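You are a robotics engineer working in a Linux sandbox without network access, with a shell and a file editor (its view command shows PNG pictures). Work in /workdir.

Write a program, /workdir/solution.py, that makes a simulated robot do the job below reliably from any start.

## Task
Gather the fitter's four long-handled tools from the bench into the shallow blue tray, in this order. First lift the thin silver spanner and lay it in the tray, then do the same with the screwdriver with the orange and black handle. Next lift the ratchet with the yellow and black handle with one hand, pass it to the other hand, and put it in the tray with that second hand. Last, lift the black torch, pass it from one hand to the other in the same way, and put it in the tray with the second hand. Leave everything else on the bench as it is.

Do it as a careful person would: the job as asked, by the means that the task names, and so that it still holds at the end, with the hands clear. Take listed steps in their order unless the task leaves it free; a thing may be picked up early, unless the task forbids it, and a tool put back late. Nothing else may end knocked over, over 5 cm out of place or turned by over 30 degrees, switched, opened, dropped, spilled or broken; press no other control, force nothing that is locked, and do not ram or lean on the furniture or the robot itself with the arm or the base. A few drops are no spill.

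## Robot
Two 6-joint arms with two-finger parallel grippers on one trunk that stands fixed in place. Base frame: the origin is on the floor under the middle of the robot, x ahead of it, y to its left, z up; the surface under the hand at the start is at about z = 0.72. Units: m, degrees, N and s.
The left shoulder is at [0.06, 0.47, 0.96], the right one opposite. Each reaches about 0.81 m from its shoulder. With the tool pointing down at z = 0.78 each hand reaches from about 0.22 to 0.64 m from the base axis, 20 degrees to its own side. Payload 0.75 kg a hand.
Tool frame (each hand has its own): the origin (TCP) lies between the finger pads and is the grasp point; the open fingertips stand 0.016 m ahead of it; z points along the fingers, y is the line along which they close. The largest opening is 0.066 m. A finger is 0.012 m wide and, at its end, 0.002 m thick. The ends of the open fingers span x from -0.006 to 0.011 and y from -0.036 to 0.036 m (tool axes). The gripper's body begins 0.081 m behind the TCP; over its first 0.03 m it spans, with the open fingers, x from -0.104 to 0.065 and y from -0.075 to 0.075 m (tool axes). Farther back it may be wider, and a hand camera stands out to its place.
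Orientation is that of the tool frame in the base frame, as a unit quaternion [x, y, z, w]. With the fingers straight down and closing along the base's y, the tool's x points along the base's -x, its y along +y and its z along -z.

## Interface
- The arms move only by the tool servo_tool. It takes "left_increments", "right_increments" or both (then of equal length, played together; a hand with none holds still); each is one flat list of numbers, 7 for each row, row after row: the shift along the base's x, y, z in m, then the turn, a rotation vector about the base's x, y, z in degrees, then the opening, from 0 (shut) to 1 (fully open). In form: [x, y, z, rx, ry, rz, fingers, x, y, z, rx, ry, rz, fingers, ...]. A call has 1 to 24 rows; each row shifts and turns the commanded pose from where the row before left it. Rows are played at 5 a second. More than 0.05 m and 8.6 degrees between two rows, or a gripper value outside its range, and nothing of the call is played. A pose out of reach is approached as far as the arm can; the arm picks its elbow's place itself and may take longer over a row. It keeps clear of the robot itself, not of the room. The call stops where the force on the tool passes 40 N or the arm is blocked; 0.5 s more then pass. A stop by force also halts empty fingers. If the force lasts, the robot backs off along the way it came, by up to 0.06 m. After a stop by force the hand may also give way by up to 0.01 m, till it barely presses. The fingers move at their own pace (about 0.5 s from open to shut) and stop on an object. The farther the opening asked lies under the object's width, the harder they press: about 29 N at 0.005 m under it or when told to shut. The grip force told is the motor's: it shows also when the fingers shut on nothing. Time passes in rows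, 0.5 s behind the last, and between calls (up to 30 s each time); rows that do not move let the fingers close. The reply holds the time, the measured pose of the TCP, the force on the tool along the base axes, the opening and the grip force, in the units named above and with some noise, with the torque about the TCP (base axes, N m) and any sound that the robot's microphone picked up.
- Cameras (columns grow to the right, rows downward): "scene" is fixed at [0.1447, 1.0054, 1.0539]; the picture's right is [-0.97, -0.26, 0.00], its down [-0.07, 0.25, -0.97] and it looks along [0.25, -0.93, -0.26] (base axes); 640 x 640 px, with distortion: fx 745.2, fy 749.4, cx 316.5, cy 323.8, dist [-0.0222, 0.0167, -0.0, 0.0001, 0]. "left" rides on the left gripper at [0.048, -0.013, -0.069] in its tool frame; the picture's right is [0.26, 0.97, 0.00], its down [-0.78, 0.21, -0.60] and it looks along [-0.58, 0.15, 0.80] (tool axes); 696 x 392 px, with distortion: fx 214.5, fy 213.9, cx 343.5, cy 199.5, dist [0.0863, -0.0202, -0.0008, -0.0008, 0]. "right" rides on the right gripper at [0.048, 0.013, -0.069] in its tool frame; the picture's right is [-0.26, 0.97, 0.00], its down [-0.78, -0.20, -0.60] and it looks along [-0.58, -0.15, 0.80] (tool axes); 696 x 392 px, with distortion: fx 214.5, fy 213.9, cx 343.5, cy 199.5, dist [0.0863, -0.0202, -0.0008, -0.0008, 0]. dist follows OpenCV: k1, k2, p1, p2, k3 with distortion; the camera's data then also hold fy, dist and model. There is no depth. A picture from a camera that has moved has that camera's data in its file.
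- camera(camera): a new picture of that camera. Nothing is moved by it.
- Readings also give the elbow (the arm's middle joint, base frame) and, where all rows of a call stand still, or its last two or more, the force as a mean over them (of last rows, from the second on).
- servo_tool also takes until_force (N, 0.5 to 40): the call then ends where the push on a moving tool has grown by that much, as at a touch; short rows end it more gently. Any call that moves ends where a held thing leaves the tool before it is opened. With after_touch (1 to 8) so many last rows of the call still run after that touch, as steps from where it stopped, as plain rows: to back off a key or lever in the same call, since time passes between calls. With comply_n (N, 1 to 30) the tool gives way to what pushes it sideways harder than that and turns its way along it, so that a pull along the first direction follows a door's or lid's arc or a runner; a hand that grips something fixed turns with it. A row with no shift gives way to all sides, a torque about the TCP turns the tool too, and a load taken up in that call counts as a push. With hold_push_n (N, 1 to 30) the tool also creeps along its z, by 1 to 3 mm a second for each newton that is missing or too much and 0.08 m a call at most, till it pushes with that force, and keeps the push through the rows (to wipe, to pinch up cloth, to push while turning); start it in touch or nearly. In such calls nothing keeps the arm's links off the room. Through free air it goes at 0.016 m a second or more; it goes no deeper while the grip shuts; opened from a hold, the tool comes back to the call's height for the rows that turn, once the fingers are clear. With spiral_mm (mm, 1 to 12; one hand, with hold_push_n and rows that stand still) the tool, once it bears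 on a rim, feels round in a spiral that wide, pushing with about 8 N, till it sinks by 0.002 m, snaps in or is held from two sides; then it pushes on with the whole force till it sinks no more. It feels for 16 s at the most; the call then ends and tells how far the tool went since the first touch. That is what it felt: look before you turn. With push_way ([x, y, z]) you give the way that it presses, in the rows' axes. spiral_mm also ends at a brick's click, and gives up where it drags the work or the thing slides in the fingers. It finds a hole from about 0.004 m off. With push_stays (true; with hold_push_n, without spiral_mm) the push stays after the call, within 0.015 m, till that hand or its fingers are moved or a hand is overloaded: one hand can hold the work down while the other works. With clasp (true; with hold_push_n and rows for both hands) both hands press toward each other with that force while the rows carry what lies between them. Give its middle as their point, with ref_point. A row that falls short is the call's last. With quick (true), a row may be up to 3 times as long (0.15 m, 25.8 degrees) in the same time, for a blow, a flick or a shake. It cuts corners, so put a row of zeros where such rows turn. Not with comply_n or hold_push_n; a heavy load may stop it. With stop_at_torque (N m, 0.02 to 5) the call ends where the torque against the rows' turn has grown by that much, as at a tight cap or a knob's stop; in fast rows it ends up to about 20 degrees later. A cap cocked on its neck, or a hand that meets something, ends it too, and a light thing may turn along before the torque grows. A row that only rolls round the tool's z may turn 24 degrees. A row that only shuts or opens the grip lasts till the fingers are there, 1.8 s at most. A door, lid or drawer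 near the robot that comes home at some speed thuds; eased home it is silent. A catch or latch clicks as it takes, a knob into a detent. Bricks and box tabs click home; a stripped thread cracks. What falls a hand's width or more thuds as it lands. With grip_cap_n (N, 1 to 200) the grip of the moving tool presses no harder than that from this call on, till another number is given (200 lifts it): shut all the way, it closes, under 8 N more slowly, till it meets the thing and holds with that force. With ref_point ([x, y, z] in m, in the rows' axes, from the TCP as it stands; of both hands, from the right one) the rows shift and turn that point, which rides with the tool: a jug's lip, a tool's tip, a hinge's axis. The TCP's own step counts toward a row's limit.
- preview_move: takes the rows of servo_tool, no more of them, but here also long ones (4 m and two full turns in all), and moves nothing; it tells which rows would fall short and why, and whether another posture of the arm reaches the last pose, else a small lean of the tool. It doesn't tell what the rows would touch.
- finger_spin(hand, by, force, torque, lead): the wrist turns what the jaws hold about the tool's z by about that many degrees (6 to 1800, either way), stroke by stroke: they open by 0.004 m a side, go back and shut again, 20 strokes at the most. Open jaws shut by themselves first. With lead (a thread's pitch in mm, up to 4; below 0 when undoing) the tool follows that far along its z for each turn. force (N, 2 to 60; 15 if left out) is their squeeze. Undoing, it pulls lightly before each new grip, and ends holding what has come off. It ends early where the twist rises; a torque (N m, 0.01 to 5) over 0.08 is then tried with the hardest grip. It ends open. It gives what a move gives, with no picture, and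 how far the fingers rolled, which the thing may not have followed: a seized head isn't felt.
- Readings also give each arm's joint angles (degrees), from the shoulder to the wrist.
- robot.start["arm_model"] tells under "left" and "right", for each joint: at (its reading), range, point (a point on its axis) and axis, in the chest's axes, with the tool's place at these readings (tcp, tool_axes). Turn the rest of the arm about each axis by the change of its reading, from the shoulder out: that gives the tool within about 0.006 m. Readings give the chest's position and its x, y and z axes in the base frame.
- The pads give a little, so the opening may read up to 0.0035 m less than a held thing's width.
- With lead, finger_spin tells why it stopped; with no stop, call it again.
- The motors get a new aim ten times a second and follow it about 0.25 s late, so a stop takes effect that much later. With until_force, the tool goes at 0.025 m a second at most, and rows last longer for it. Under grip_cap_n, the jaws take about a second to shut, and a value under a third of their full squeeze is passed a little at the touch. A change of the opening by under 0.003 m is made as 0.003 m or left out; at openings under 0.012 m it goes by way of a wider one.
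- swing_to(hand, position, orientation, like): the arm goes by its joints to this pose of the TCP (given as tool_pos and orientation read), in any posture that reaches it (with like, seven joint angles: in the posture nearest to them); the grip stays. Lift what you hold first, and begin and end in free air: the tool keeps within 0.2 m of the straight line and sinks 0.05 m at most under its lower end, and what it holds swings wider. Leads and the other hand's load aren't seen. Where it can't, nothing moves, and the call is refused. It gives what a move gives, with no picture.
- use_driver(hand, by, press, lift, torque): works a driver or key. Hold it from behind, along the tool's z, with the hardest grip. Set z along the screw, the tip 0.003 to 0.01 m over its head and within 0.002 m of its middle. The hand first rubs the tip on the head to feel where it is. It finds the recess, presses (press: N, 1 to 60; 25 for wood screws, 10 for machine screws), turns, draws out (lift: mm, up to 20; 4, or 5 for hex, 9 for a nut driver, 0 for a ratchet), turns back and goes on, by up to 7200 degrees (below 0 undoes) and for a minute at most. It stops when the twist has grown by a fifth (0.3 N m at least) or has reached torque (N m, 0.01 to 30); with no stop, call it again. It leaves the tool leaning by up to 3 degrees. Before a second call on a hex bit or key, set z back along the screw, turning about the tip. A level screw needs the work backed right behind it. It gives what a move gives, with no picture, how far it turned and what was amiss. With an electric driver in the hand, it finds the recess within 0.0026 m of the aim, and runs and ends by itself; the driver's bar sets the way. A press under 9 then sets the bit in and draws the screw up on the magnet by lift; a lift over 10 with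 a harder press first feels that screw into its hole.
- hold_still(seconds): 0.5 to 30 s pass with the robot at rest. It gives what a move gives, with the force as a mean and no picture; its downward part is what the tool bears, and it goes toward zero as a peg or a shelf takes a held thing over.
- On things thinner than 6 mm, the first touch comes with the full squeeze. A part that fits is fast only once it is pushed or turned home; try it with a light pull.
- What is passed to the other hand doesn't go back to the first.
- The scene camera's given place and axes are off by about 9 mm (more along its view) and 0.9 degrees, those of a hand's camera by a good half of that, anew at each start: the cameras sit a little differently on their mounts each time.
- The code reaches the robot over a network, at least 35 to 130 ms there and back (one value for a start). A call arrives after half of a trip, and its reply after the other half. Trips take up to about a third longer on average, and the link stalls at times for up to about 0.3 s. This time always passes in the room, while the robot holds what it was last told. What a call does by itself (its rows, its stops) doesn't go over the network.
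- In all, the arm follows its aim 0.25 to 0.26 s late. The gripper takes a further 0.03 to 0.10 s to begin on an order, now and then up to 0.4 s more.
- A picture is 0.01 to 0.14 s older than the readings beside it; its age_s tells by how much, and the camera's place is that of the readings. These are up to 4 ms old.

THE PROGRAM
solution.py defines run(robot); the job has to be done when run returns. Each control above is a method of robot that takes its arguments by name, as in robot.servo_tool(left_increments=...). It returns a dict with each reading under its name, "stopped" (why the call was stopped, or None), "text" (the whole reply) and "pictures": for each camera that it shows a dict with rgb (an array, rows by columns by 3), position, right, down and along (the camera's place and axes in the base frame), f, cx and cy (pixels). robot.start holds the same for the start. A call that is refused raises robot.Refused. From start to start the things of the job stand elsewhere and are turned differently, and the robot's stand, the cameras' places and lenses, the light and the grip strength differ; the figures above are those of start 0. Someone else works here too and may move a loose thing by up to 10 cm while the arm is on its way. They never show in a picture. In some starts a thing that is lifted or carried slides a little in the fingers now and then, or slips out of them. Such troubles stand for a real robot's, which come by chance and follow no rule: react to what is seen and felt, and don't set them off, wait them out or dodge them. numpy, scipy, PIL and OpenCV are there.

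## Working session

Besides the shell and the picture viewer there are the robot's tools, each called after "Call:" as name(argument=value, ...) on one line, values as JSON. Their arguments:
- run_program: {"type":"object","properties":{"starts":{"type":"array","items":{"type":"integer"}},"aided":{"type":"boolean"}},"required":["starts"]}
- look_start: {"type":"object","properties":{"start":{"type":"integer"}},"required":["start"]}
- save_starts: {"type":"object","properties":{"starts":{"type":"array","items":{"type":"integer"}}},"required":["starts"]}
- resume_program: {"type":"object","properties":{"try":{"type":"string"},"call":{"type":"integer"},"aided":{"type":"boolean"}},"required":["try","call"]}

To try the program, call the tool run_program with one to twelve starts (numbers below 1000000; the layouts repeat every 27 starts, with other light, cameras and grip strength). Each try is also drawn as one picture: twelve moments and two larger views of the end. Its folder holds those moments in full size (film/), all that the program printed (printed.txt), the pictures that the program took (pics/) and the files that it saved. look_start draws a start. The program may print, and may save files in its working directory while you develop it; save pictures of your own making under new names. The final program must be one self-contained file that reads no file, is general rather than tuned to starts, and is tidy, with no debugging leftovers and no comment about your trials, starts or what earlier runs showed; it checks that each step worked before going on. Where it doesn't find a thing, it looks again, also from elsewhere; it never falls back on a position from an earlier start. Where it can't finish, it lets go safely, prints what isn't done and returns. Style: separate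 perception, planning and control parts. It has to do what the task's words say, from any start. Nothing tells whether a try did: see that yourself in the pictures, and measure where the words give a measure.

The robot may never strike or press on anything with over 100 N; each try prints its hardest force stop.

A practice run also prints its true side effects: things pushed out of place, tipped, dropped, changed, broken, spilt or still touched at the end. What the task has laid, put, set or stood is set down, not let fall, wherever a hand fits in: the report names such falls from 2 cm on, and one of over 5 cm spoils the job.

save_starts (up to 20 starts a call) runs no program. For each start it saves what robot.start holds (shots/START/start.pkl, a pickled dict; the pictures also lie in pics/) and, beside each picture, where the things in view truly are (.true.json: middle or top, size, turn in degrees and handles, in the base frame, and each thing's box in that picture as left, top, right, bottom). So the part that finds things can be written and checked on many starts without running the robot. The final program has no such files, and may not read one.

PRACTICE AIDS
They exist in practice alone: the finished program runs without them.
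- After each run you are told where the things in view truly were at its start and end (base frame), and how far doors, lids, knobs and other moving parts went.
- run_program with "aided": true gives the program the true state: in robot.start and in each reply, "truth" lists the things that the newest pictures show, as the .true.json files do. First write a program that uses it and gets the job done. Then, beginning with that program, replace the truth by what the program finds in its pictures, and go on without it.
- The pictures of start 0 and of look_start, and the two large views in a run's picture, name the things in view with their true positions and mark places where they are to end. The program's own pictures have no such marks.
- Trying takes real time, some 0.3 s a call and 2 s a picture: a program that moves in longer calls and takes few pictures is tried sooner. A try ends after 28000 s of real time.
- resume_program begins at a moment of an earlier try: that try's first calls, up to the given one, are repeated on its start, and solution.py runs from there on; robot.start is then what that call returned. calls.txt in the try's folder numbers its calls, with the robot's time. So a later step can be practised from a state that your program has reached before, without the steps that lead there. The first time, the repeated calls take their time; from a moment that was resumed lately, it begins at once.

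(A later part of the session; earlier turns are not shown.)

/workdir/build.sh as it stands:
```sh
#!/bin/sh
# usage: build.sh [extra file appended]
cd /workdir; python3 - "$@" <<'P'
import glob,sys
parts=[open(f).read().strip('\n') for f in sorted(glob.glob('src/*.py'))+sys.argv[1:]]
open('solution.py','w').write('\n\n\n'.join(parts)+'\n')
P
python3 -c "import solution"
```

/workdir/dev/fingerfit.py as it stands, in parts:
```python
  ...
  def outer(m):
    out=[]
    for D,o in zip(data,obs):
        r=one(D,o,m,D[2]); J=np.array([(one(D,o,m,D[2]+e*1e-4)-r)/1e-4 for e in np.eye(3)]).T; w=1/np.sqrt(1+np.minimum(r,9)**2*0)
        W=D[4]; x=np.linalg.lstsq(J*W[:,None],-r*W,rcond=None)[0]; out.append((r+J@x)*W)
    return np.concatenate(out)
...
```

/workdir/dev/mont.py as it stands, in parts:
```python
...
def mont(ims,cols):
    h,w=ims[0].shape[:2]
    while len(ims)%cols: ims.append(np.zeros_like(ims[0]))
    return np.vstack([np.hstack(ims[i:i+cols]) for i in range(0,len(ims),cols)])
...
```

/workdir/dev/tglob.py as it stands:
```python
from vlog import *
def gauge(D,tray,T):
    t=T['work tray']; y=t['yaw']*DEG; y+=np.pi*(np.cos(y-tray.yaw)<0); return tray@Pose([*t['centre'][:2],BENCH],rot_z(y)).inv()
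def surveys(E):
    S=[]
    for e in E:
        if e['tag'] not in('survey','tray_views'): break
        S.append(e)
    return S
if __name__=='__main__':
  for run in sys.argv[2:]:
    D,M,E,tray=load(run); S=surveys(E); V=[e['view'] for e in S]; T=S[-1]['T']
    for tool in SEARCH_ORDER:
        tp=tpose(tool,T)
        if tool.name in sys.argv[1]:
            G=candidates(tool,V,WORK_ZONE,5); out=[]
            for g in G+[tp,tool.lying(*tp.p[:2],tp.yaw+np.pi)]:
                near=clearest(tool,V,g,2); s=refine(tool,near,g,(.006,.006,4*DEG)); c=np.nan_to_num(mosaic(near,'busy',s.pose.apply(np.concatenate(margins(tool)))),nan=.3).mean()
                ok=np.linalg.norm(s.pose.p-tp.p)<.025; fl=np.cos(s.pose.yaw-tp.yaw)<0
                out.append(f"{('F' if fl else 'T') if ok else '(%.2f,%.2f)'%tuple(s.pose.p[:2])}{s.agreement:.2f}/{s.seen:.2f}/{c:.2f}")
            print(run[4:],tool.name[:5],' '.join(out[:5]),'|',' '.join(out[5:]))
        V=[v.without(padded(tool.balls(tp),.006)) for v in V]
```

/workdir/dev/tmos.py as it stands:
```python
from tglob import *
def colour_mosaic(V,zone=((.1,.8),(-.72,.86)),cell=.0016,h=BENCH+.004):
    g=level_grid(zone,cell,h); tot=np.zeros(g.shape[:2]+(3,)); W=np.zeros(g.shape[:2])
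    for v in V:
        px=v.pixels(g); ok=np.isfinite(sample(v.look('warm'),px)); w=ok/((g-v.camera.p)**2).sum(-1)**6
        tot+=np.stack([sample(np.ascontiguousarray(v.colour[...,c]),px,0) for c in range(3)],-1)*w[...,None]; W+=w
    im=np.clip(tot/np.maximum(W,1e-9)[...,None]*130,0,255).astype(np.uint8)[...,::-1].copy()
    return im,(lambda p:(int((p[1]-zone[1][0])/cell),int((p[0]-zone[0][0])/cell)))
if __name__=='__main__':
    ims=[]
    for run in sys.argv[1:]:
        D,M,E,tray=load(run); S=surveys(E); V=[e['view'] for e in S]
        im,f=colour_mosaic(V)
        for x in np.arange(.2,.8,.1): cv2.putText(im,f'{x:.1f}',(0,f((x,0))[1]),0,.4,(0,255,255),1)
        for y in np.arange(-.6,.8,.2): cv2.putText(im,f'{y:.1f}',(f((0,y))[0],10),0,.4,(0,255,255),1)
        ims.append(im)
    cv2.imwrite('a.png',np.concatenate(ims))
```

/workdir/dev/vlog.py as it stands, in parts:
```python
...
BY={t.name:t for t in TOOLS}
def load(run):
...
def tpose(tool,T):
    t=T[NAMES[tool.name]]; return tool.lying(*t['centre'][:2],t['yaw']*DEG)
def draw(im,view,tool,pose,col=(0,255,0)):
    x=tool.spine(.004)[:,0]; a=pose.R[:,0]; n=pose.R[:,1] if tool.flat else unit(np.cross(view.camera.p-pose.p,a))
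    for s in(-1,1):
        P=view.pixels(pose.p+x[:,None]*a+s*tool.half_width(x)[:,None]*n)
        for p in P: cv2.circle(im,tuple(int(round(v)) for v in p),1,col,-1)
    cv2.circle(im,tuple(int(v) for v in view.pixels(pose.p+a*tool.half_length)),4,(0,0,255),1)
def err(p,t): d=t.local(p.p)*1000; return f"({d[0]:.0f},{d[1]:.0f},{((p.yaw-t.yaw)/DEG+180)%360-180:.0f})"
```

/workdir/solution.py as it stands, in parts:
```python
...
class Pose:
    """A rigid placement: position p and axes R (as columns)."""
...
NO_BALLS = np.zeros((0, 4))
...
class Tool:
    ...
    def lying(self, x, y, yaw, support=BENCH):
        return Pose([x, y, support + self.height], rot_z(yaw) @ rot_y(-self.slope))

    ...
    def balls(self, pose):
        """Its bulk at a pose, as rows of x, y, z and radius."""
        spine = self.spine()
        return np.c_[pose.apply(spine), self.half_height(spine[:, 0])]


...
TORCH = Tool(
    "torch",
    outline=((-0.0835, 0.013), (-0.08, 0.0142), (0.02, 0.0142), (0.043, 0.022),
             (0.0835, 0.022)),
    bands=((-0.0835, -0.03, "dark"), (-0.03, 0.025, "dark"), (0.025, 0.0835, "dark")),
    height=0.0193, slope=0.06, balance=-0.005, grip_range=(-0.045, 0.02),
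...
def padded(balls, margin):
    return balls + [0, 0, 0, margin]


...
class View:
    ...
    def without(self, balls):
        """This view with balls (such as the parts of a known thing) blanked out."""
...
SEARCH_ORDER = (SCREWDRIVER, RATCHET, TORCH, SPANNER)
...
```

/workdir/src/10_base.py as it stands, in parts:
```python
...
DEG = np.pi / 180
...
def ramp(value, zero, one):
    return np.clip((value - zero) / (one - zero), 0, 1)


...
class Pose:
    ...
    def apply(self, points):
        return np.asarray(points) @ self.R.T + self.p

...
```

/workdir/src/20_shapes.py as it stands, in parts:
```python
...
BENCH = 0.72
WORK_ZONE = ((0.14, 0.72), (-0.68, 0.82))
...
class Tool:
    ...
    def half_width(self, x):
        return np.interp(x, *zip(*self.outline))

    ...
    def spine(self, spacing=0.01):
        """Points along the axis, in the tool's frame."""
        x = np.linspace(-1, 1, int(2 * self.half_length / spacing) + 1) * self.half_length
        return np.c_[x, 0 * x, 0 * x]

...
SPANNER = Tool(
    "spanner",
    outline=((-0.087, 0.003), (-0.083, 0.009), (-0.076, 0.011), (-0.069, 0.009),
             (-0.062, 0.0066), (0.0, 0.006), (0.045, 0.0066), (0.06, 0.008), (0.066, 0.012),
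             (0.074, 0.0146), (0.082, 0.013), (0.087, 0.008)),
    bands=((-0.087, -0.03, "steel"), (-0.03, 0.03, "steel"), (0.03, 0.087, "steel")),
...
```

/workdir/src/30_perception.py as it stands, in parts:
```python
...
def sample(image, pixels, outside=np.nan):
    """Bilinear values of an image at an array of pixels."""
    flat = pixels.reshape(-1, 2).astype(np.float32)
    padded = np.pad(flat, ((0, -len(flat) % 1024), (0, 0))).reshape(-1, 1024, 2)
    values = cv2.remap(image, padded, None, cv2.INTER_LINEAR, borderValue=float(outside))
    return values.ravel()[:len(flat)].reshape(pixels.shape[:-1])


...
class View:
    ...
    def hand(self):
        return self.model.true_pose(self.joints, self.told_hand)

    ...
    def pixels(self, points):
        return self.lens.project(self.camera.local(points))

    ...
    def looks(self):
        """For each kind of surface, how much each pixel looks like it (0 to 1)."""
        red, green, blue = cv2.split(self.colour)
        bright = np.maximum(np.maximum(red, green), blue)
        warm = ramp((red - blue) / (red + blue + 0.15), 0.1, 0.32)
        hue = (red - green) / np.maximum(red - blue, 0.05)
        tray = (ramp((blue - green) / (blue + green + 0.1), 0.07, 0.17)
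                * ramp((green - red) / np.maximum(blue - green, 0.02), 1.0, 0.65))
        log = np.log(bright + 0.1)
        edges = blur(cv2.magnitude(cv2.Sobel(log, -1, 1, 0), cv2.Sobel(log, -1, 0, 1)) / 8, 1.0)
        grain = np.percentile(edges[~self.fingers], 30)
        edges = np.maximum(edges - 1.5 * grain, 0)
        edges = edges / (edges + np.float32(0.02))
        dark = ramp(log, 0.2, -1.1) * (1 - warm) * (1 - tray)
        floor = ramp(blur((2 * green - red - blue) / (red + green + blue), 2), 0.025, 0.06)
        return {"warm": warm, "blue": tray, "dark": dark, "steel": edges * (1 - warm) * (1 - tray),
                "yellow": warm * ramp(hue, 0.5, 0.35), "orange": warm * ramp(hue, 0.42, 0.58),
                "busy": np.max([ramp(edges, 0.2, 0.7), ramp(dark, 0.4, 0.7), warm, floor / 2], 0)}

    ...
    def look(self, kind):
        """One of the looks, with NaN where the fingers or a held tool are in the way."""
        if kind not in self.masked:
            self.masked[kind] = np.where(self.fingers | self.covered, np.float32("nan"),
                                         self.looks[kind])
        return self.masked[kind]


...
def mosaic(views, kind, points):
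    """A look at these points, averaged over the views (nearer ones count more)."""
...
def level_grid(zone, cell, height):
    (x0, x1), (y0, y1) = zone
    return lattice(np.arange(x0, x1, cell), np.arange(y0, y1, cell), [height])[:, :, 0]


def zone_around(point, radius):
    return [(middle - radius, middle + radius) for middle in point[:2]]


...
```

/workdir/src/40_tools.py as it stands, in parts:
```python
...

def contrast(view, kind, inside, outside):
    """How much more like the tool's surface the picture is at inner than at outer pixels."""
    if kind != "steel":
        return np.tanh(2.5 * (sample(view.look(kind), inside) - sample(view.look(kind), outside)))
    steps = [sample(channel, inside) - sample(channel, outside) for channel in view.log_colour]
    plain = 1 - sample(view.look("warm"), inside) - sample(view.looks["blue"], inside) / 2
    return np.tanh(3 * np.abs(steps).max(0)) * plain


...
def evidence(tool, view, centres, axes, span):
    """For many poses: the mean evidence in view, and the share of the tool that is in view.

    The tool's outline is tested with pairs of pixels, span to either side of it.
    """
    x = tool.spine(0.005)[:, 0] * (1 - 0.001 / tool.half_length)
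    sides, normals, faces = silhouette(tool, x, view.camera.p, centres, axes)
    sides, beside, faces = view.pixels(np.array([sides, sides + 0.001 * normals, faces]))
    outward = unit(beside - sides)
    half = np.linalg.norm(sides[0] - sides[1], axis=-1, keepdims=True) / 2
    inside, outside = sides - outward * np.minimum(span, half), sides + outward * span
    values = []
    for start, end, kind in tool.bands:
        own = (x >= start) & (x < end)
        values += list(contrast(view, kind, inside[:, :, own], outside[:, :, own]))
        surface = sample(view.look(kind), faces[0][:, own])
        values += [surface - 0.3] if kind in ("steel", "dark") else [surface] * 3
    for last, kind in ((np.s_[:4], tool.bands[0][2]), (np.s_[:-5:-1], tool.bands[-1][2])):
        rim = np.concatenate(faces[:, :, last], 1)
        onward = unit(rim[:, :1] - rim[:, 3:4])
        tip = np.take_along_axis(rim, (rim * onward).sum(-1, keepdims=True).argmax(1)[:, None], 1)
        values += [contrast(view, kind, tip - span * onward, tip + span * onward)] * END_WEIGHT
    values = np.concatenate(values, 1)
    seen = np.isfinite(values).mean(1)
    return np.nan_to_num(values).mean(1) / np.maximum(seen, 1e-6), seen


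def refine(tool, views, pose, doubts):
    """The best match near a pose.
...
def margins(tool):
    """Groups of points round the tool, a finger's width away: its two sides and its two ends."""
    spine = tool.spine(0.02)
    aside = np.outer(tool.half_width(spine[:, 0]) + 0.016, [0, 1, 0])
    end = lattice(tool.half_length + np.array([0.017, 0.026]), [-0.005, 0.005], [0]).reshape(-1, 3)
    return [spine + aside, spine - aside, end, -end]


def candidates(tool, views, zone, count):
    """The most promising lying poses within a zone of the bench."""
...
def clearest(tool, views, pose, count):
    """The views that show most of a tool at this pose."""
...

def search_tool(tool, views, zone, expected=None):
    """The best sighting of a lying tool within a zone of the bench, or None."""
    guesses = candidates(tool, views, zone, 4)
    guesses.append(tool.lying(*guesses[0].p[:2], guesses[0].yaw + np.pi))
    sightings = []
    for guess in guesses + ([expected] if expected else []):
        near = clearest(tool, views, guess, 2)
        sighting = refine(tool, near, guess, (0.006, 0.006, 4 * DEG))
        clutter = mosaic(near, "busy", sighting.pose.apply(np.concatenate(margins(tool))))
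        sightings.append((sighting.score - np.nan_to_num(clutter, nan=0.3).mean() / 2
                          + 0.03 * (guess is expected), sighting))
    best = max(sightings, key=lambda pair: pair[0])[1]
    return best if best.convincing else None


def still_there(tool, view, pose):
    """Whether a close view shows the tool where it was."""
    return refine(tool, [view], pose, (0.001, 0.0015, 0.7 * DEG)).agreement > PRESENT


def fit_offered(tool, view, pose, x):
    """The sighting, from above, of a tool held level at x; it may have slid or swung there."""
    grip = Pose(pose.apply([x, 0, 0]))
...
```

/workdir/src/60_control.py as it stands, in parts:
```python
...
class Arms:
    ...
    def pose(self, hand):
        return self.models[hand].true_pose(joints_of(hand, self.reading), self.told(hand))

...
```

View /workdir/dev/a.png

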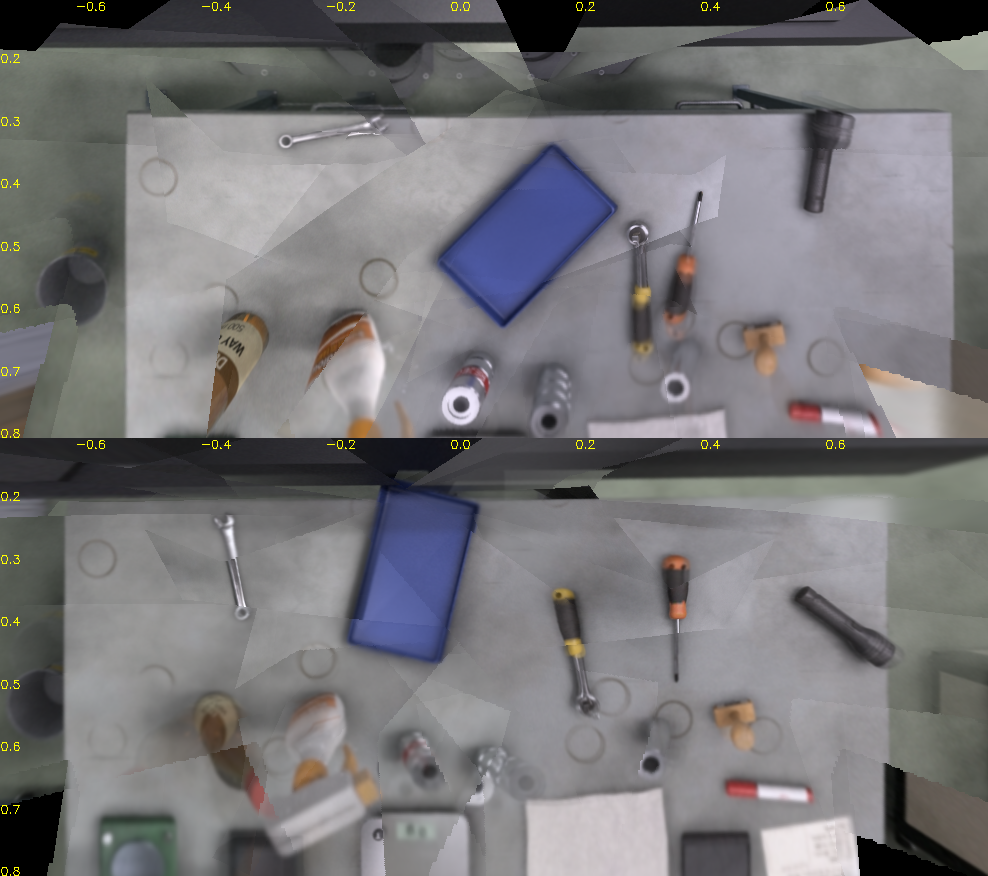

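```bash
cd /workdir; python3 - <<'E'
import re
p='src/40_tools.py'; s=open(p).read()
s=s.replace('''def contrast(view, kind, inside, outside):
    """How much more like the tool's surface the picture is at inner than at outer pixels."""
    if kind != "steel":
        return np.tanh(2.5 * (sample(view.look(kind), inside) - sample(view.look(kind), outside)))
    steps = [sample(channel, inside) - sample(channel, outside) for channel in view.log_colour]
    plain = 1 - sample(view.look("warm"), inside) - sample(view.looks["blue"], inside) / 2
    return np.tanh(3 * np.abs(steps).max(0)) * plain
''','''def unlike(view, first, second):
    """How much the picture's colour differs between pairs of pixels (0 to 1)."""
    steps = [sample(channel, first) - sample(channel, second) for channel in view.log_colour]
    return np.tanh(3 * np.abs(steps).max(0))


def contrast(view, kind, inside, outside):
    """How much more like the tool's surface the picture is at inner than at outer pixels."""
    if kind != "steel":
        return np.tanh(2.5 * (sample(view.look(kind), inside) - sample(view.look(kind), outside)))
    plain = 1 - sample(view.look("warm"), inside) - sample(view.looks["blue"], inside) / 2
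    return unlike(view, inside, outside) * plain
''')
open(p,'w').write(s)
E
./build.sh; cd dev; cat > tfeat.py <<'E'
# features of true and false candidates, survey and close views
from tglob import *
def feats(tool,views,pose):
    x=tool.spine(.005)[:,0]; out=[]
    sp=np.c_[x,0*x,0*x]; w=np.outer(tool.half_width(x),[0,1,0])
    for v in views:
        px=lambda P:v.pixels(pose.apply(P))
        far=[px(sp+s*(w+[0,.009,0])) for s in(-1,1)]
        ok=np.isfinite(sample(v.look('warm'),far[0])+sample(v.look('warm'),far[1]))
        asym=np.mean(unlike(v,*far)[ok]) if ok.any() else np.nan
        ins=np.concatenate([px(sp+s*w) for s in(-.5,0,.5)])
        dark=np.nanmean(sample(v.look('dark'),ins)); 
        odark=np.nanmean([sample(v.look('dark'),f) for f in far])
        out.append([asym,dark,odark])
    return np.nanmean(out,0)
import warnings; warnings.simplefilter('ignore')
tool=SPANNER
for run in sys.argv[1:]:
    D,M,E,tray=load(run); S=surveys(E); V=[e['view'] for e in S]; T=S[-1]['T']; tp=tpose(tool,T)
    sets=[('S',V,WORK_ZONE,tp)]+[('c%d'%e['i'],[e['view']],zone_around(e['view'].hand.p,.2),tpose(tool,e['T'])) for e in E if e['tag']=='inspect'][:5]
    for nm,V,z,tp in sets:
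        out=[]
        for g in candidates(tool,V,z,4)+[tp]:
            near=clearest(tool,V,g,2); s=refine(tool,near,g,(.006,.006,4*DEG)); c=np.nan_to_num(mosaic(near,'busy',s.pose.apply(np.concatenate(margins(tool)))),nan=.3).mean()
            ok=np.linalg.norm(s.pose.p-tp.p)<.025
            if s.seen>.4 and (s.agreement>.38 or ok): out.append(f"{'T' if ok else 'f'} {s.agreement:.2f}/{s.seen:.1f} c{c:.2f} "+"a%.2f d%.2f o%.2f"%tuple(feats(tool,near,s.pose)))
        print(run[9:],nm,' | '.join(sorted(set(out))[:4]).replace('0.','.'))
E
python3 tfeat.py 013_start24 013_start7 013_start3 013_start18
```

```text
24 S T .58/1.0 c.21 a.23 d.09 o.02 | T .58/1.0 c.22 a.29 d.09 o.04 | f .41/.5 c.23 a.87 d.38 o.16
24 c18 f .40/.5 c.30 a.90 d.21 o.57 | f .47/.6 c.22 a.88 d.50 o.21
24 c19 f .64/1.0 c.49 a.89 d.58 o.33 | f .66/.5 c.16 a.09 d.30 o.04
24 c20 f .60/1.0 c.39 a.76 d.46 o.27
24 c22 f .57/1.0 c.45 a.82 d.43 o.47 | f .57/1.0 c.47 a.47 d.68 o.29 | f .64/1.0 c.49 a.94 d.51 o.31
24 c23 f .45/.7 c.46 a.82 d.33 o.37 | f .64/1.0 c.46 a.91 d.53 o.29
7 S T .61/.9 c.16 a.24 d.13 o.17 | T .68/1.0 c.07 a.19 d.09 o.09 | f .52/1.0 c.19 a.82 d.10 o.03 | f .64/1.0 c.50 a.64 d.65 o.28
7 c18 T .63/1.0 c.08 a.30 d.27 o.10 | T .63/1.0 c.08 a.33 d.27 o.10
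7 c23 T .62/1.0 c.15 a.34 d.24 o.01 | T .63/1.0 c.13 a.13 d.23 o.00 | T .64/1.0 c.16 a.15 d.23 o.00
7 c24 f .41/1.0 c.21 a.52 d.36 o.14 | f .42/.9 c.33 a.56 d.22 o.05
7 c29 T .70/1.0 c.42 a.66 d.12 o.09 | T .71/1.0 c.41 a.66 d.12 o.09 | f .43/.6 c.22 anan d.56 o.23 | f .54/.5 c.27 anan d.31 o.00
7 c30 f .55/1.0 c.34 a.66 d.28 o.17
3 S T .60/1.0 c.02 a.18 d.09 o.02 | T .61/1.0 c.02 a.18 d.09 o.02 | f .55/1.0 c.20 a.81 d.13 o.04 | f .57/.9 c.18 a.81 d.16 o.05
3 c18 T .61/1.0 c.01 a.28 d.24 o.16 | f .50/.9 c.55 a1.00 d.29 o.57
3 c21 T .58/1.0 c.00 a.44 d.14 o.09 | T .59/1.0 c.01 a.43 d.15 o.09 | f .54/.7 c.49 a1.00 d.14 o.55
3 c24 T .59/1.0 c.01 a.48 d.17 o.12 | T .59/1.0 c.01 a.49 d.17 o.12 | f .52/.7 c.54 a1.00 d.19 o.60
3 c29 T .58/1.0 c.24 a.18 d.33 o.00 | T .58/1.0 c.24 a.19 d.31 o.00 | f .46/.8 c.28 a.68 d.23 o.05 | f .63/.7 c.58 a.99 d.40 o.43
3 c30 f .39/1.0 c.22 a.53 d.31 o.11 | f .40/.6 c.47 a.92 d.50 o.23 | f .51/1.0 c.37 a.94 d.37 o.27 | f .51/1.0 c.39 a.94 d.49 o.28
18 S T .52/1.0 c.01 a.19 d.17 o.06 | T .60/.9 c.01 a.12 d.13 o.00 | f .46/1.0 c.24 a.57 d.32 o.13 | f .56/1.0 c.22 a.77 d.24 o.10
18 c18 T .54/1.0 c.01 a.11 d.23 o.06 | f .40/.8 c.55 a.99 d.35 o.67
18 c23 T .59/1.0 c.24 a.30 d.27 o.00 | T .61/1.0 c.19 a.32 d.28 o.00 | f .40/.9 c.56 a.79 d.51 o.33 | f .48/.7 c.26 a.35 d.14 o.01
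18 c24 T .44/1.0 c.92 a.64 d.02 o.03 | f .39/.5 c.29 a.66 d.45 o.28 | f .48/.8 c.36 a.85 d.62 o.50
18 c30 T .61/1.0 c.51 a.50 d.31 o.02 | T .63/1.0 c.50 a.50 d.27 o.03 | f .40/.9 c.67 a.98 d.34 o.13 | f .44/1.0 c.52 a.76 d.28 o.12
18 c31 T .70/1.0 c.80 a.60 d.16 o.03 | f .44/1.0 c.36 a.68 d.49 o.38
```

```bash
cd /workdir; python3 - <<'E'
p='src/40_tools.py'; s=open(p).read()
s=s.replace('''    inside, outside = sides - outward * np.minimum(span, half), sides + outward * span
    values = []
    for start, end, kind in tool.bands:
        own = (x >= start) & (x < end)
        values += list(contrast(view, kind, inside[:, :, own], outside[:, :, own]))
        surface = sample(view.look(kind), faces[0][:, own])
        values += [surface - 0.3] if kind in ("steel", "dark") else [surface] * 3
''','''    inside, outside = sides - outward * np.minimum(span, half), sides + outward * span
    aside = sides + 9 * (beside - sides)
    values = []
    for start, end, kind in tool.bands:
        own = (x >= start) & (x < end)
        edges = contrast(view, kind, inside[:, :, own], outside[:, :, own])
        surface = sample(view.look(kind), faces[0][:, own])
        if kind == "steel":
            edges *= 1 - 0.6 * lopsided(view, *aside[:, :, own])
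        values += [*edges, *([surface - 0.3] if kind in ("steel", "dark") else [surface] * 3)]
''')
s=s.replace('''def contrast(view, kind, inside, outside):''','''def lopsided(view, first, second):
    """How much the ground on a thing's two sides differs, as it does at the edge of a larger one."""
    in_view = sample(view.look("warm"), first) + sample(view.look("warm"), second) >= 0
    return np.where(in_view, unlike(view, first, second), 0.4)


def contrast(view, kind, inside, outside):''')
a=s.index('def search_tool'); b=s.index('def still_there')
s=s[:a]+'''def search_tool(tool, views, zone, expected=None):
    """The best sighting of a lying tool within a zone of the bench, or None."""
    def examined(guess):
        near = clearest(tool, views, guess, 2)
        sighting = refine(tool, near, guess, (0.006, 0.006, 4 * DEG))
        clutter = mosaic(near, "busy", sighting.pose.apply(np.concatenate(margins(tool))))
        merit = sighting.score - np.nan_to_num(clutter, nan=0.3).mean() / 3
        return merit + 0.04 * (guess is expected), sighting

    def ranked(results):
        return sorted(results, key=lambda result: -result[0])

    guesses = candidates(tool, views, zone, 4) + [expected] if expected else candidates(
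        tool, views, zone, 10)
    results = ranked(map(examined, guesses))
    results += [examined(tool.lying(*sighting.pose.p[:2], sighting.pose.yaw + np.pi))
                for _, sighting in results[:2]]
    best = ranked(results)[0][1]
    return best if best.convincing else None


'''+s[b:]
open(p,'w').write(s)
E
./build.sh; cd dev; cat > tsearch.py <<'E'
# survey search: result vs truth, and the best false candidate
from tglob import *
import solution as S_, warnings; warnings.simplefilter('ignore')
def allres(tool,V,zone,expected=None):
    R=[]; old=S_.refine
    def rf(t,near,g,d):
        s=old(t,near,g,d); c=np.nan_to_num(mosaic(near,'busy',s.pose.apply(np.concatenate(margins(tool)))),nan=.3).mean(); R.append((s.score-c/3,s,c)); return s
    S_.refine=rf; r=search_tool(tool,V,zone,expected); S_.refine=old
    return r,sorted(R,key=lambda r:-r[0])
def kind(s,tp): return 'f' if np.linalg.norm((s.pose.p-tp.p)[:2])>.03 or abs(np.sin(s.pose.yaw-tp.yaw))>.2 else 'T' if np.cos(s.pose.yaw-tp.yaw)>0 else 'F'
def summary(tool,r,R,tp):
    o=f"{tool.name[:3]}:{kind(r,tp) if r else '-'}"
    for k in 'TFf':
        x=next((x for x in R if kind(x[1],tp)==k),None)
        if x and (k!='F' or tool in(SPANNER,TORCH)): o+=f" {k}{x[0]:.2f}({x[1].agreement:.2f})".replace('0.','.')
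    return o
if __name__=='__main__':
  for run in sys.argv[1:]:
    D,M,E,tray=load(run); S=surveys(E); V=[e['view'] for e in S]; T=S[-1]['T']; out=[]; t=time.time()
    for tool in SEARCH_ORDER:
        tp=tpose(tool,T); r,R=allres(tool,V,WORK_ZONE); out.append(summary(tool,r,R,tp))
        if r: V=[v.without(padded(tool.balls(r.pose),.005)) for v in V]
    print(run[9:],' | '.join(out),f'{time.time()-t:.0f}s',flush=True)
E
cat > tclose.py <<'E'
# close views (inspect): result vs truth
from tsearch import *
for run in sys.argv[1:]:
    D,M,E,tray=load(run); out=[]
    for e in E:
        if e['tag']!='inspect': continue
        tool=BY[e['tool']]; tp=tpose(tool,e['T']); P={n:Pose(*v) for n,v in e['places'].items()}; ex=P.pop(tool.name)
        v=e['view'].without(np.concatenate([NO_BALLS]+[padded(BY[n].balls(p),.005) for n,p in P.items() if not(n=='spanner' and n in e['laid'])]))
        r,R=allres(tool,[v],zone_around(ex.p,.18),ex); out.append(f"{e['i']} "+summary(tool,r,R,tp)+(err(r.pose,tp) if r else ''))
    print(run[9:],' | '.join(out),flush=True)
E
R="011_start0 013_start24 013_start7 013_start3 013_start18 013_start14 013_start26"; python3 tsearch.py $R > o1.txt & python3 tclose.py $R > o2.txt; wait; cat o1.txt o2.txt
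```

```text
0 scr:T T.34(.62) f.03(.34) | rat:T T.37(.64) f.01(.30) | tor:T T.32(.57) F.11(.39) f-.00(.27) | spa:T T.26(.48) F.26(.49) f.07(.44) 9s
24 scr:T T.23(.55) f-.00(.40) | rat:T T.25(.58) f.05(.44) | tor:F T.07(.44) F.09(.41) f.04(.34) | spa:F T.26(.52) F.26(.52) f.12(.37) 8s
7 scr:T T.28(.63) f.09(.44) | rat:T T.28(.61) f.04(.33) | tor:T T.22(.50) F.05(.37) f-.01(.57) | spa:F T.39(.62) F.40(.63) f.10(.37) 8s
3 scr:T T.44(.67) f.11(.36) | rat:T T.34(.61) f.05(.33) | tor:T T.31(.56) F.13(.42) f-.04(.31) | spa:T T.35(.56) F.29(.53) f.24(.64) 8s
18 scr:T T.43(.66) f.01(.28) | rat:T T.27(.60) f.05(.34) | tor:T T.26(.57) F.08(.38) f-.05(.43) | spa:T T.27(.47) F.27(.47) f.12(.41) 8s
14 scr:T T.39(.64) f.11(.40) | rat:T T.37(.65) f.02(.35) | tor:T T.32(.56) F.09(.36) f.12(.57) | spa:F T.34(.56) F.34(.55) f.12(.40) 8s
26 scr:T T.34(.64) f.01(.30) | rat:T T.37(.63) f.02(.34) | tor:T T.31(.59) F.02(.38) f.11(.40) | spa:T T.25(.46) F.25(.46) f.12(.55) 8s
0 24 spa:T T.46(.66) F.44(.65) f-.00(.36)(1,-5,-1) | 27 spa:T T.40(.66) F.39(.63) f.13(.49)(1,-6,-1) | 28 spa:F T.32(.54) F.31(.52) f-.03(.29)(-3,-5,178) | 33 spa:F T.41(.62) F.38(.60) f.05(.36)(-2,3,178) | 34 scr:T T.39(.66) f.03(.47)(-1,-2,-0) | 40 scr:T T.40(.71) f.09(.53)(2,-4,-0) | 41 rat:T T.46(.69) f.09(.46)(0,3,0) | 45 rat:T T.45(.68) f.11(.52)(4,-1,-0) | 51 rat:T T.25(.68) f.01(.47)(2,-6,-1) | 52 tor:T T.39(.61) F.18(.41) f-.08(.18)(-3,-1,1) | 58 tor:T T.28(.64) F.01(.41) f-.10(.29)(4,-4,-1)
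24 18 spa:f f.07(.45)(759,-210,69) | 19 spa:f f.09(.53)(757,-209,-113) | 20 spa:f f.17(.55)(765,-191,-116) | 22 spa:f f.17(.54)(765,-198,-116) | 23 spa:f f.17(.54)(767,-194,-116) | 24 spa:f f.17(.54)(767,-194,-116) | 26 spa:f f.17(.54)(765,-198,-116) | 27 spa:f f.18(.51)(766,-186,-110) | 28 spa:f f.17(.52)(768,-194,-114) | 30 spa:f f.16(.53)(764,-201,-117) | 31 spa:f f.16(.52)(765,-199,-117) | 32 spa:f f.18(.53)(768,-195,-114) | 34 spa:f f.15(.52)(764,-205,-117) | 35 spa:f f.15(.53)(766,-202,-118) | 36 spa:f f.16(.52)(765,-203,-118) | 38 spa:f f.16(.52)(764,-206,-117) | 39 spa:f f.15(.51)(765,-204,-118) | 40 spa:f f.15(.54)(764,-205,-118) | 42 spa:f f.16(.54)(763,-205,-117) | 43 spa:f f.16(.55)(764,-203,-117) | 44 spa:f f.16(.52)(764,-204,-117) | 46 spa:f f.14(.52)(764,-207,-117) | 47 spa:- f.09(.31) | 48 spa:- f-.02(.35)
7 18 spa:F T.35(.57) F.34(.57) f-.06(.21)(-15,0,178) | 23 spa:T T.36(.60) F.33(.59) f-.05(.24)(-19,-4,-1) | 24 scr:T T.41(.65) f.16(.57)(8,6,0) | 29 scr:T T.28(.64) f.14(.57)(11,11,1) | 30 rat:T T.45(.68) f.08(.44)(11,3,0) | 36 rat:T T.18(.54) f-.01(.36)(-19,2,3) | 37 tor:T T.25(.50) F.08(.38) f.24(.63)(11,-0,1) | 38 tor:f f.35(.73)(317,131,23) | 39 tor:- f-.11(.16) | 48 tor:f T.25(.51) F.09(.39) f.30(.68)(176,81,23) | 54 tor:T T.23(.65) F-.06(.38) f.04(.54)(18,3,0)
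3 18 spa:T T.33(.53) F.31(.51) f-.07(.33)(1,-9,-1) | 21 spa:T T.34(.55) F.32(.53) f.03(.30)(1,-11,-1) | 24 spa:T T.33(.54) F.31(.52) f-.01(.29)(1,-10,-1) | 29 spa:T T.26(.55) F.27(.56) f-.03(.45)(5,-0,-0) | 30 scr:T T.45(.67) f.17(.61)(6,4,1) | 36 scr:T T.36(.68) f.10(.58)(5,0,1) | 37 rat:T T.42(.70) f.12(.50)(-6,2,0) | 39 rat:T T.15(.65) f.06(.53)(-3,3,-0) | 40 rat:T T.25(.58) f.02(.42)(-4,2,-1) | 46 rat:T T.31(.66) f.07(.51)(6,-5,1) | 47 rat:T T.32(.67) f.08(.48)(7,-5,1) | 48 tor:T T.39(.62) F.14(.43) f-.03(.29)(-6,-6,1) | 54 tor:T T.23(.60) F.03(.45) f-.08(.00)(5,-2,0)
18 18 spa:T T.32(.52) F.30(.50) f-.02(.24)(-5,-6,-1) | 23 spa:T T.27(.53) F.25(.52) f.09(.50)(7,-3,-2) | 24 scr:T T.50(.72) f.17(.62)(-5,-3,-0) | 30 scr:T T.32(.65) f.14(.63)(-7,1,1) | 31 rat:T T.43(.66) f.10(.48)(-3,1,1) | 37 rat:T T.24(.66) f.02(.49)(6,-1,-0) | 38 tor:T T.29(.54) F.06(.31) f.28(.59)(-1,-7,2) | 44 tor:T T.25(.65) F.07(.49) f-.01(.31)(-8,2,0)
14 18 spa:T T.40(.60) F.35(.58) f-.03(.29)(-1,0,-0) | 23 spa:T T.35(.61) F.34(.59) f-.10(.31)(-1,-1,-2) | 24 scr:T T.38(.62) f.05(.36)(-1,4,0) | 30 scr:T T.37(.67) f.13(.60)(1,-1,-1) | 31 rat:T T.43(.65) f.10(.39)(1,-4,1) | 37 rat:T T.26(.68) f.02(.47)(-3,-2,1) | 38 tor:T T.40(.63) F.18(.41) f.19(.66)(-7,2,1) | 44 tor:T T.22(.59) F-.06(.39) f-.07(.49)(6,0,-1)
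26 18 spa:T T.32(.52) F.31(.51) f.00(.31)(13,-1,-2) | 23 spa:T T.39(.62) F.32(.58) f.17(.46)(-7,-1,-1) | 24 scr:T T.37(.63) f.00(.47)(-5,5,-1) | 30 scr:T T.36(.66) f.11(.55)(-8,-2,-1) | 31 rat:T T.46(.70) f.11(.47)(1,-6,-1) | 33 rat:T T.30(.62) f.04(.53)(-1,-5,-1) | 34 rat:T T.40(.68) f.08(.46)(0,-5,-1) | 40 rat:T T.20(.61) f-.03(.44)(-8,0,0) | 41 tor:T T.28(.56) F.06(.38) f-.10(.14)(-3,-9,-1) | 47 tor:T T.22(.60) F.04(.46) f-.05(.80)(-7,-1,-2)
```

```bash
cd /workdir/dev; cat > tshow.py <<'E'
from tsearch import *
ims=[]
for spec in sys.argv[1:]:
    run,idx=spec.split(':'); D,M,E,tray=load(run)
    for e in E:
        if str(e['i']) not in idx.split(','): continue
        tool=BY[e['tool']]; tp=tpose(tool,e['T']); P={n:Pose(*v) for n,v in e['places'].items()}; ex=P.pop(tool.name,tp)
        v=e['view'].without(np.concatenate([NO_BALLS]+[padded(BY[n].balls(p),.005) for n,p in P.items() if not(n=='spanner' and n in e['laid'])]))
        r,R=allres(tool,[v],zone_around(ex.p,.18),ex); im=v.rgb[...,::-1].copy()
        for k,col in(('T',(0,255,0)),('f',(255,0,255))):
            x=next((x for x in R if kind(x[1],tp)==k),None)
            if x: draw(im,v,tool,x[1].pose,col); print(spec,e['i'],k,x[1].pose.p,round(x[1].agreement,2),round(x[1].seen,2),round(x[2],2))
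        ims.append(im)
cv2.imwrite('a.png',mont(ims,2))
E
python3 tshow.py 013_start7:37,38,48 013_start18:38
```

```text
013_start7:37,38,48 37 T [0.397 0.624 0.739] 0.5 1.0 0.17
013_start7:37,38,48 37 f [0.425 0.798 0.74 ] 0.63 1.0 0.56
013_start7:37,38,48 38 f [0.482 0.946 0.74 ] 0.73 1.0 0.53
013_start7:37,38,48 48 T [0.398 0.623 0.739] 0.51 1.0 0.19
013_start7:37,38,48 48 f [0.435 0.804 0.74 ] 0.68 1.0 0.55
013_start18:38 38 T [0.449 0.604 0.739] 0.54 1.0 0.14
013_start18:38 38 f [0.45  0.781 0.739] 0.59 1.0 0.35
```

View /workdir/dev/a.png

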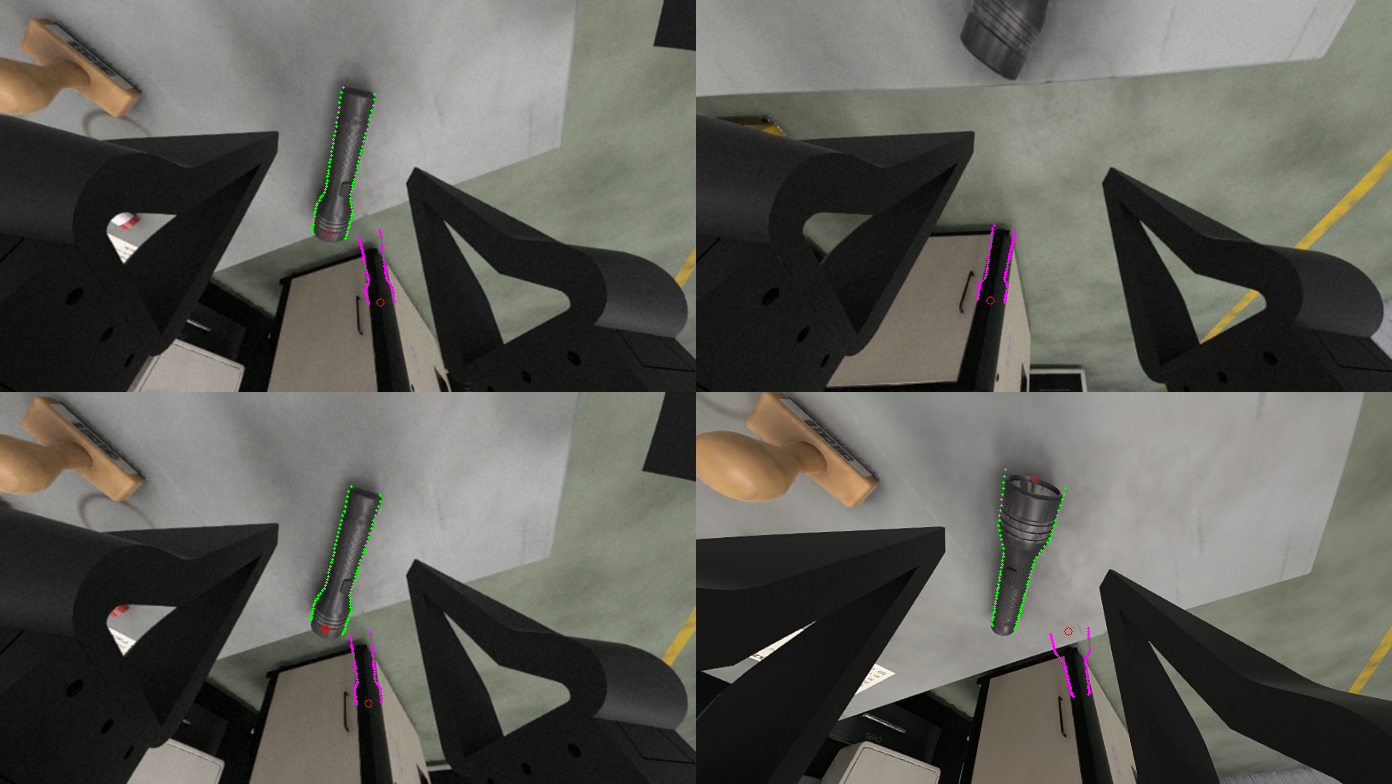

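```bash
cd /workdir; python3 - <<'E'
p='src/30_perception.py'; s=open(p).read()
s=s.replace('''        return {"warm": warm, "blue": tray, "dark": dark, "steel": edges * (1 - warm) * (1 - tray),
''','''        return {"warm": warm, "blue": tray, "dark": dark, "steel": edges * (1 - warm) * (1 - tray),
                "bench": np.maximum((1 - floor) * ramp(dark, 0.7, 0.4), tray),
''')
s=s.replace('''def zone_around(point, radius):
    return [(middle - radius, middle + radius) for middle in point[:2]]
''','''def zone_around(point, radius, limits):
    return [(np.clip(middle - radius, low, high - radius), np.clip(middle + radius, low + radius, high))
            for middle, (low, high) in zip(point, limits)]


def find_bench(views):
    """The part of the work zone that the bench takes up."""
    grid = level_grid(WORK_ZONE, 0.01, BENCH)
    grey = np.nan_to_num(mosaic(views, "bench", grid), nan=0.5)
    zone = []
    for axis, places in enumerate((grid[:, 0, 0], grid[0, :, 1])):
        gain = np.r_[0, np.cumsum(np.percentile(grey, 65, axis=1 - axis) - 0.6)]
        first, last = np.unravel_index(np.triu(gain - gain[:, None]).argmax(), (len(gain),) * 2)
        zone.append((places[first] - 0.01, places[last - 1] + 0.01))
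    return zone
''')
open(p,'w').write(s)
E
./build.sh; cd dev; cat > tbench.py <<'E'
from tmos import *
ims=[]
for run in sys.argv[1:]:
    D,M,E,tray=load(run); S=surveys(E); V=[e['view'] for e in S]
    z=find_bench(V); print(run,np.round(z,2).ravel())
    im,f=colour_mosaic(V,cell=.004); cv2.rectangle(im,f((z[0][0],z[1][0])),f((z[0][1],z[1][1])),(0,255,0),1)
    g=mosaic(V,'bench',level_grid(((.1,.8),(-.72,.86)),.004,BENCH)); ims+=[im,cv2.cvtColor((np.nan_to_num(g,nan=.5)*255).astype(np.uint8),cv2.COLOR_GRAY2BGR)]
cv2.imwrite('a.png',mont(ims,4))
E
python3 tbench.py 011_start0 013_start24 013_start7 013_start3 013_start18 013_start14 013_start26
```

```text
011_start0 [ 0.22  0.72 -0.58  0.76]
013_start24 [ 0.14  0.72 -0.54  0.82]
013_start7 [ 0.18  0.72 -0.63  0.82]
013_start3 [ 0.17  0.72 -0.58  0.76]
013_start18 [ 0.17  0.72 -0.58  0.76]
013_start14 [ 0.22  0.72 -0.58  0.75]
013_start26 [ 0.19  0.72 -0.64  0.82]
```

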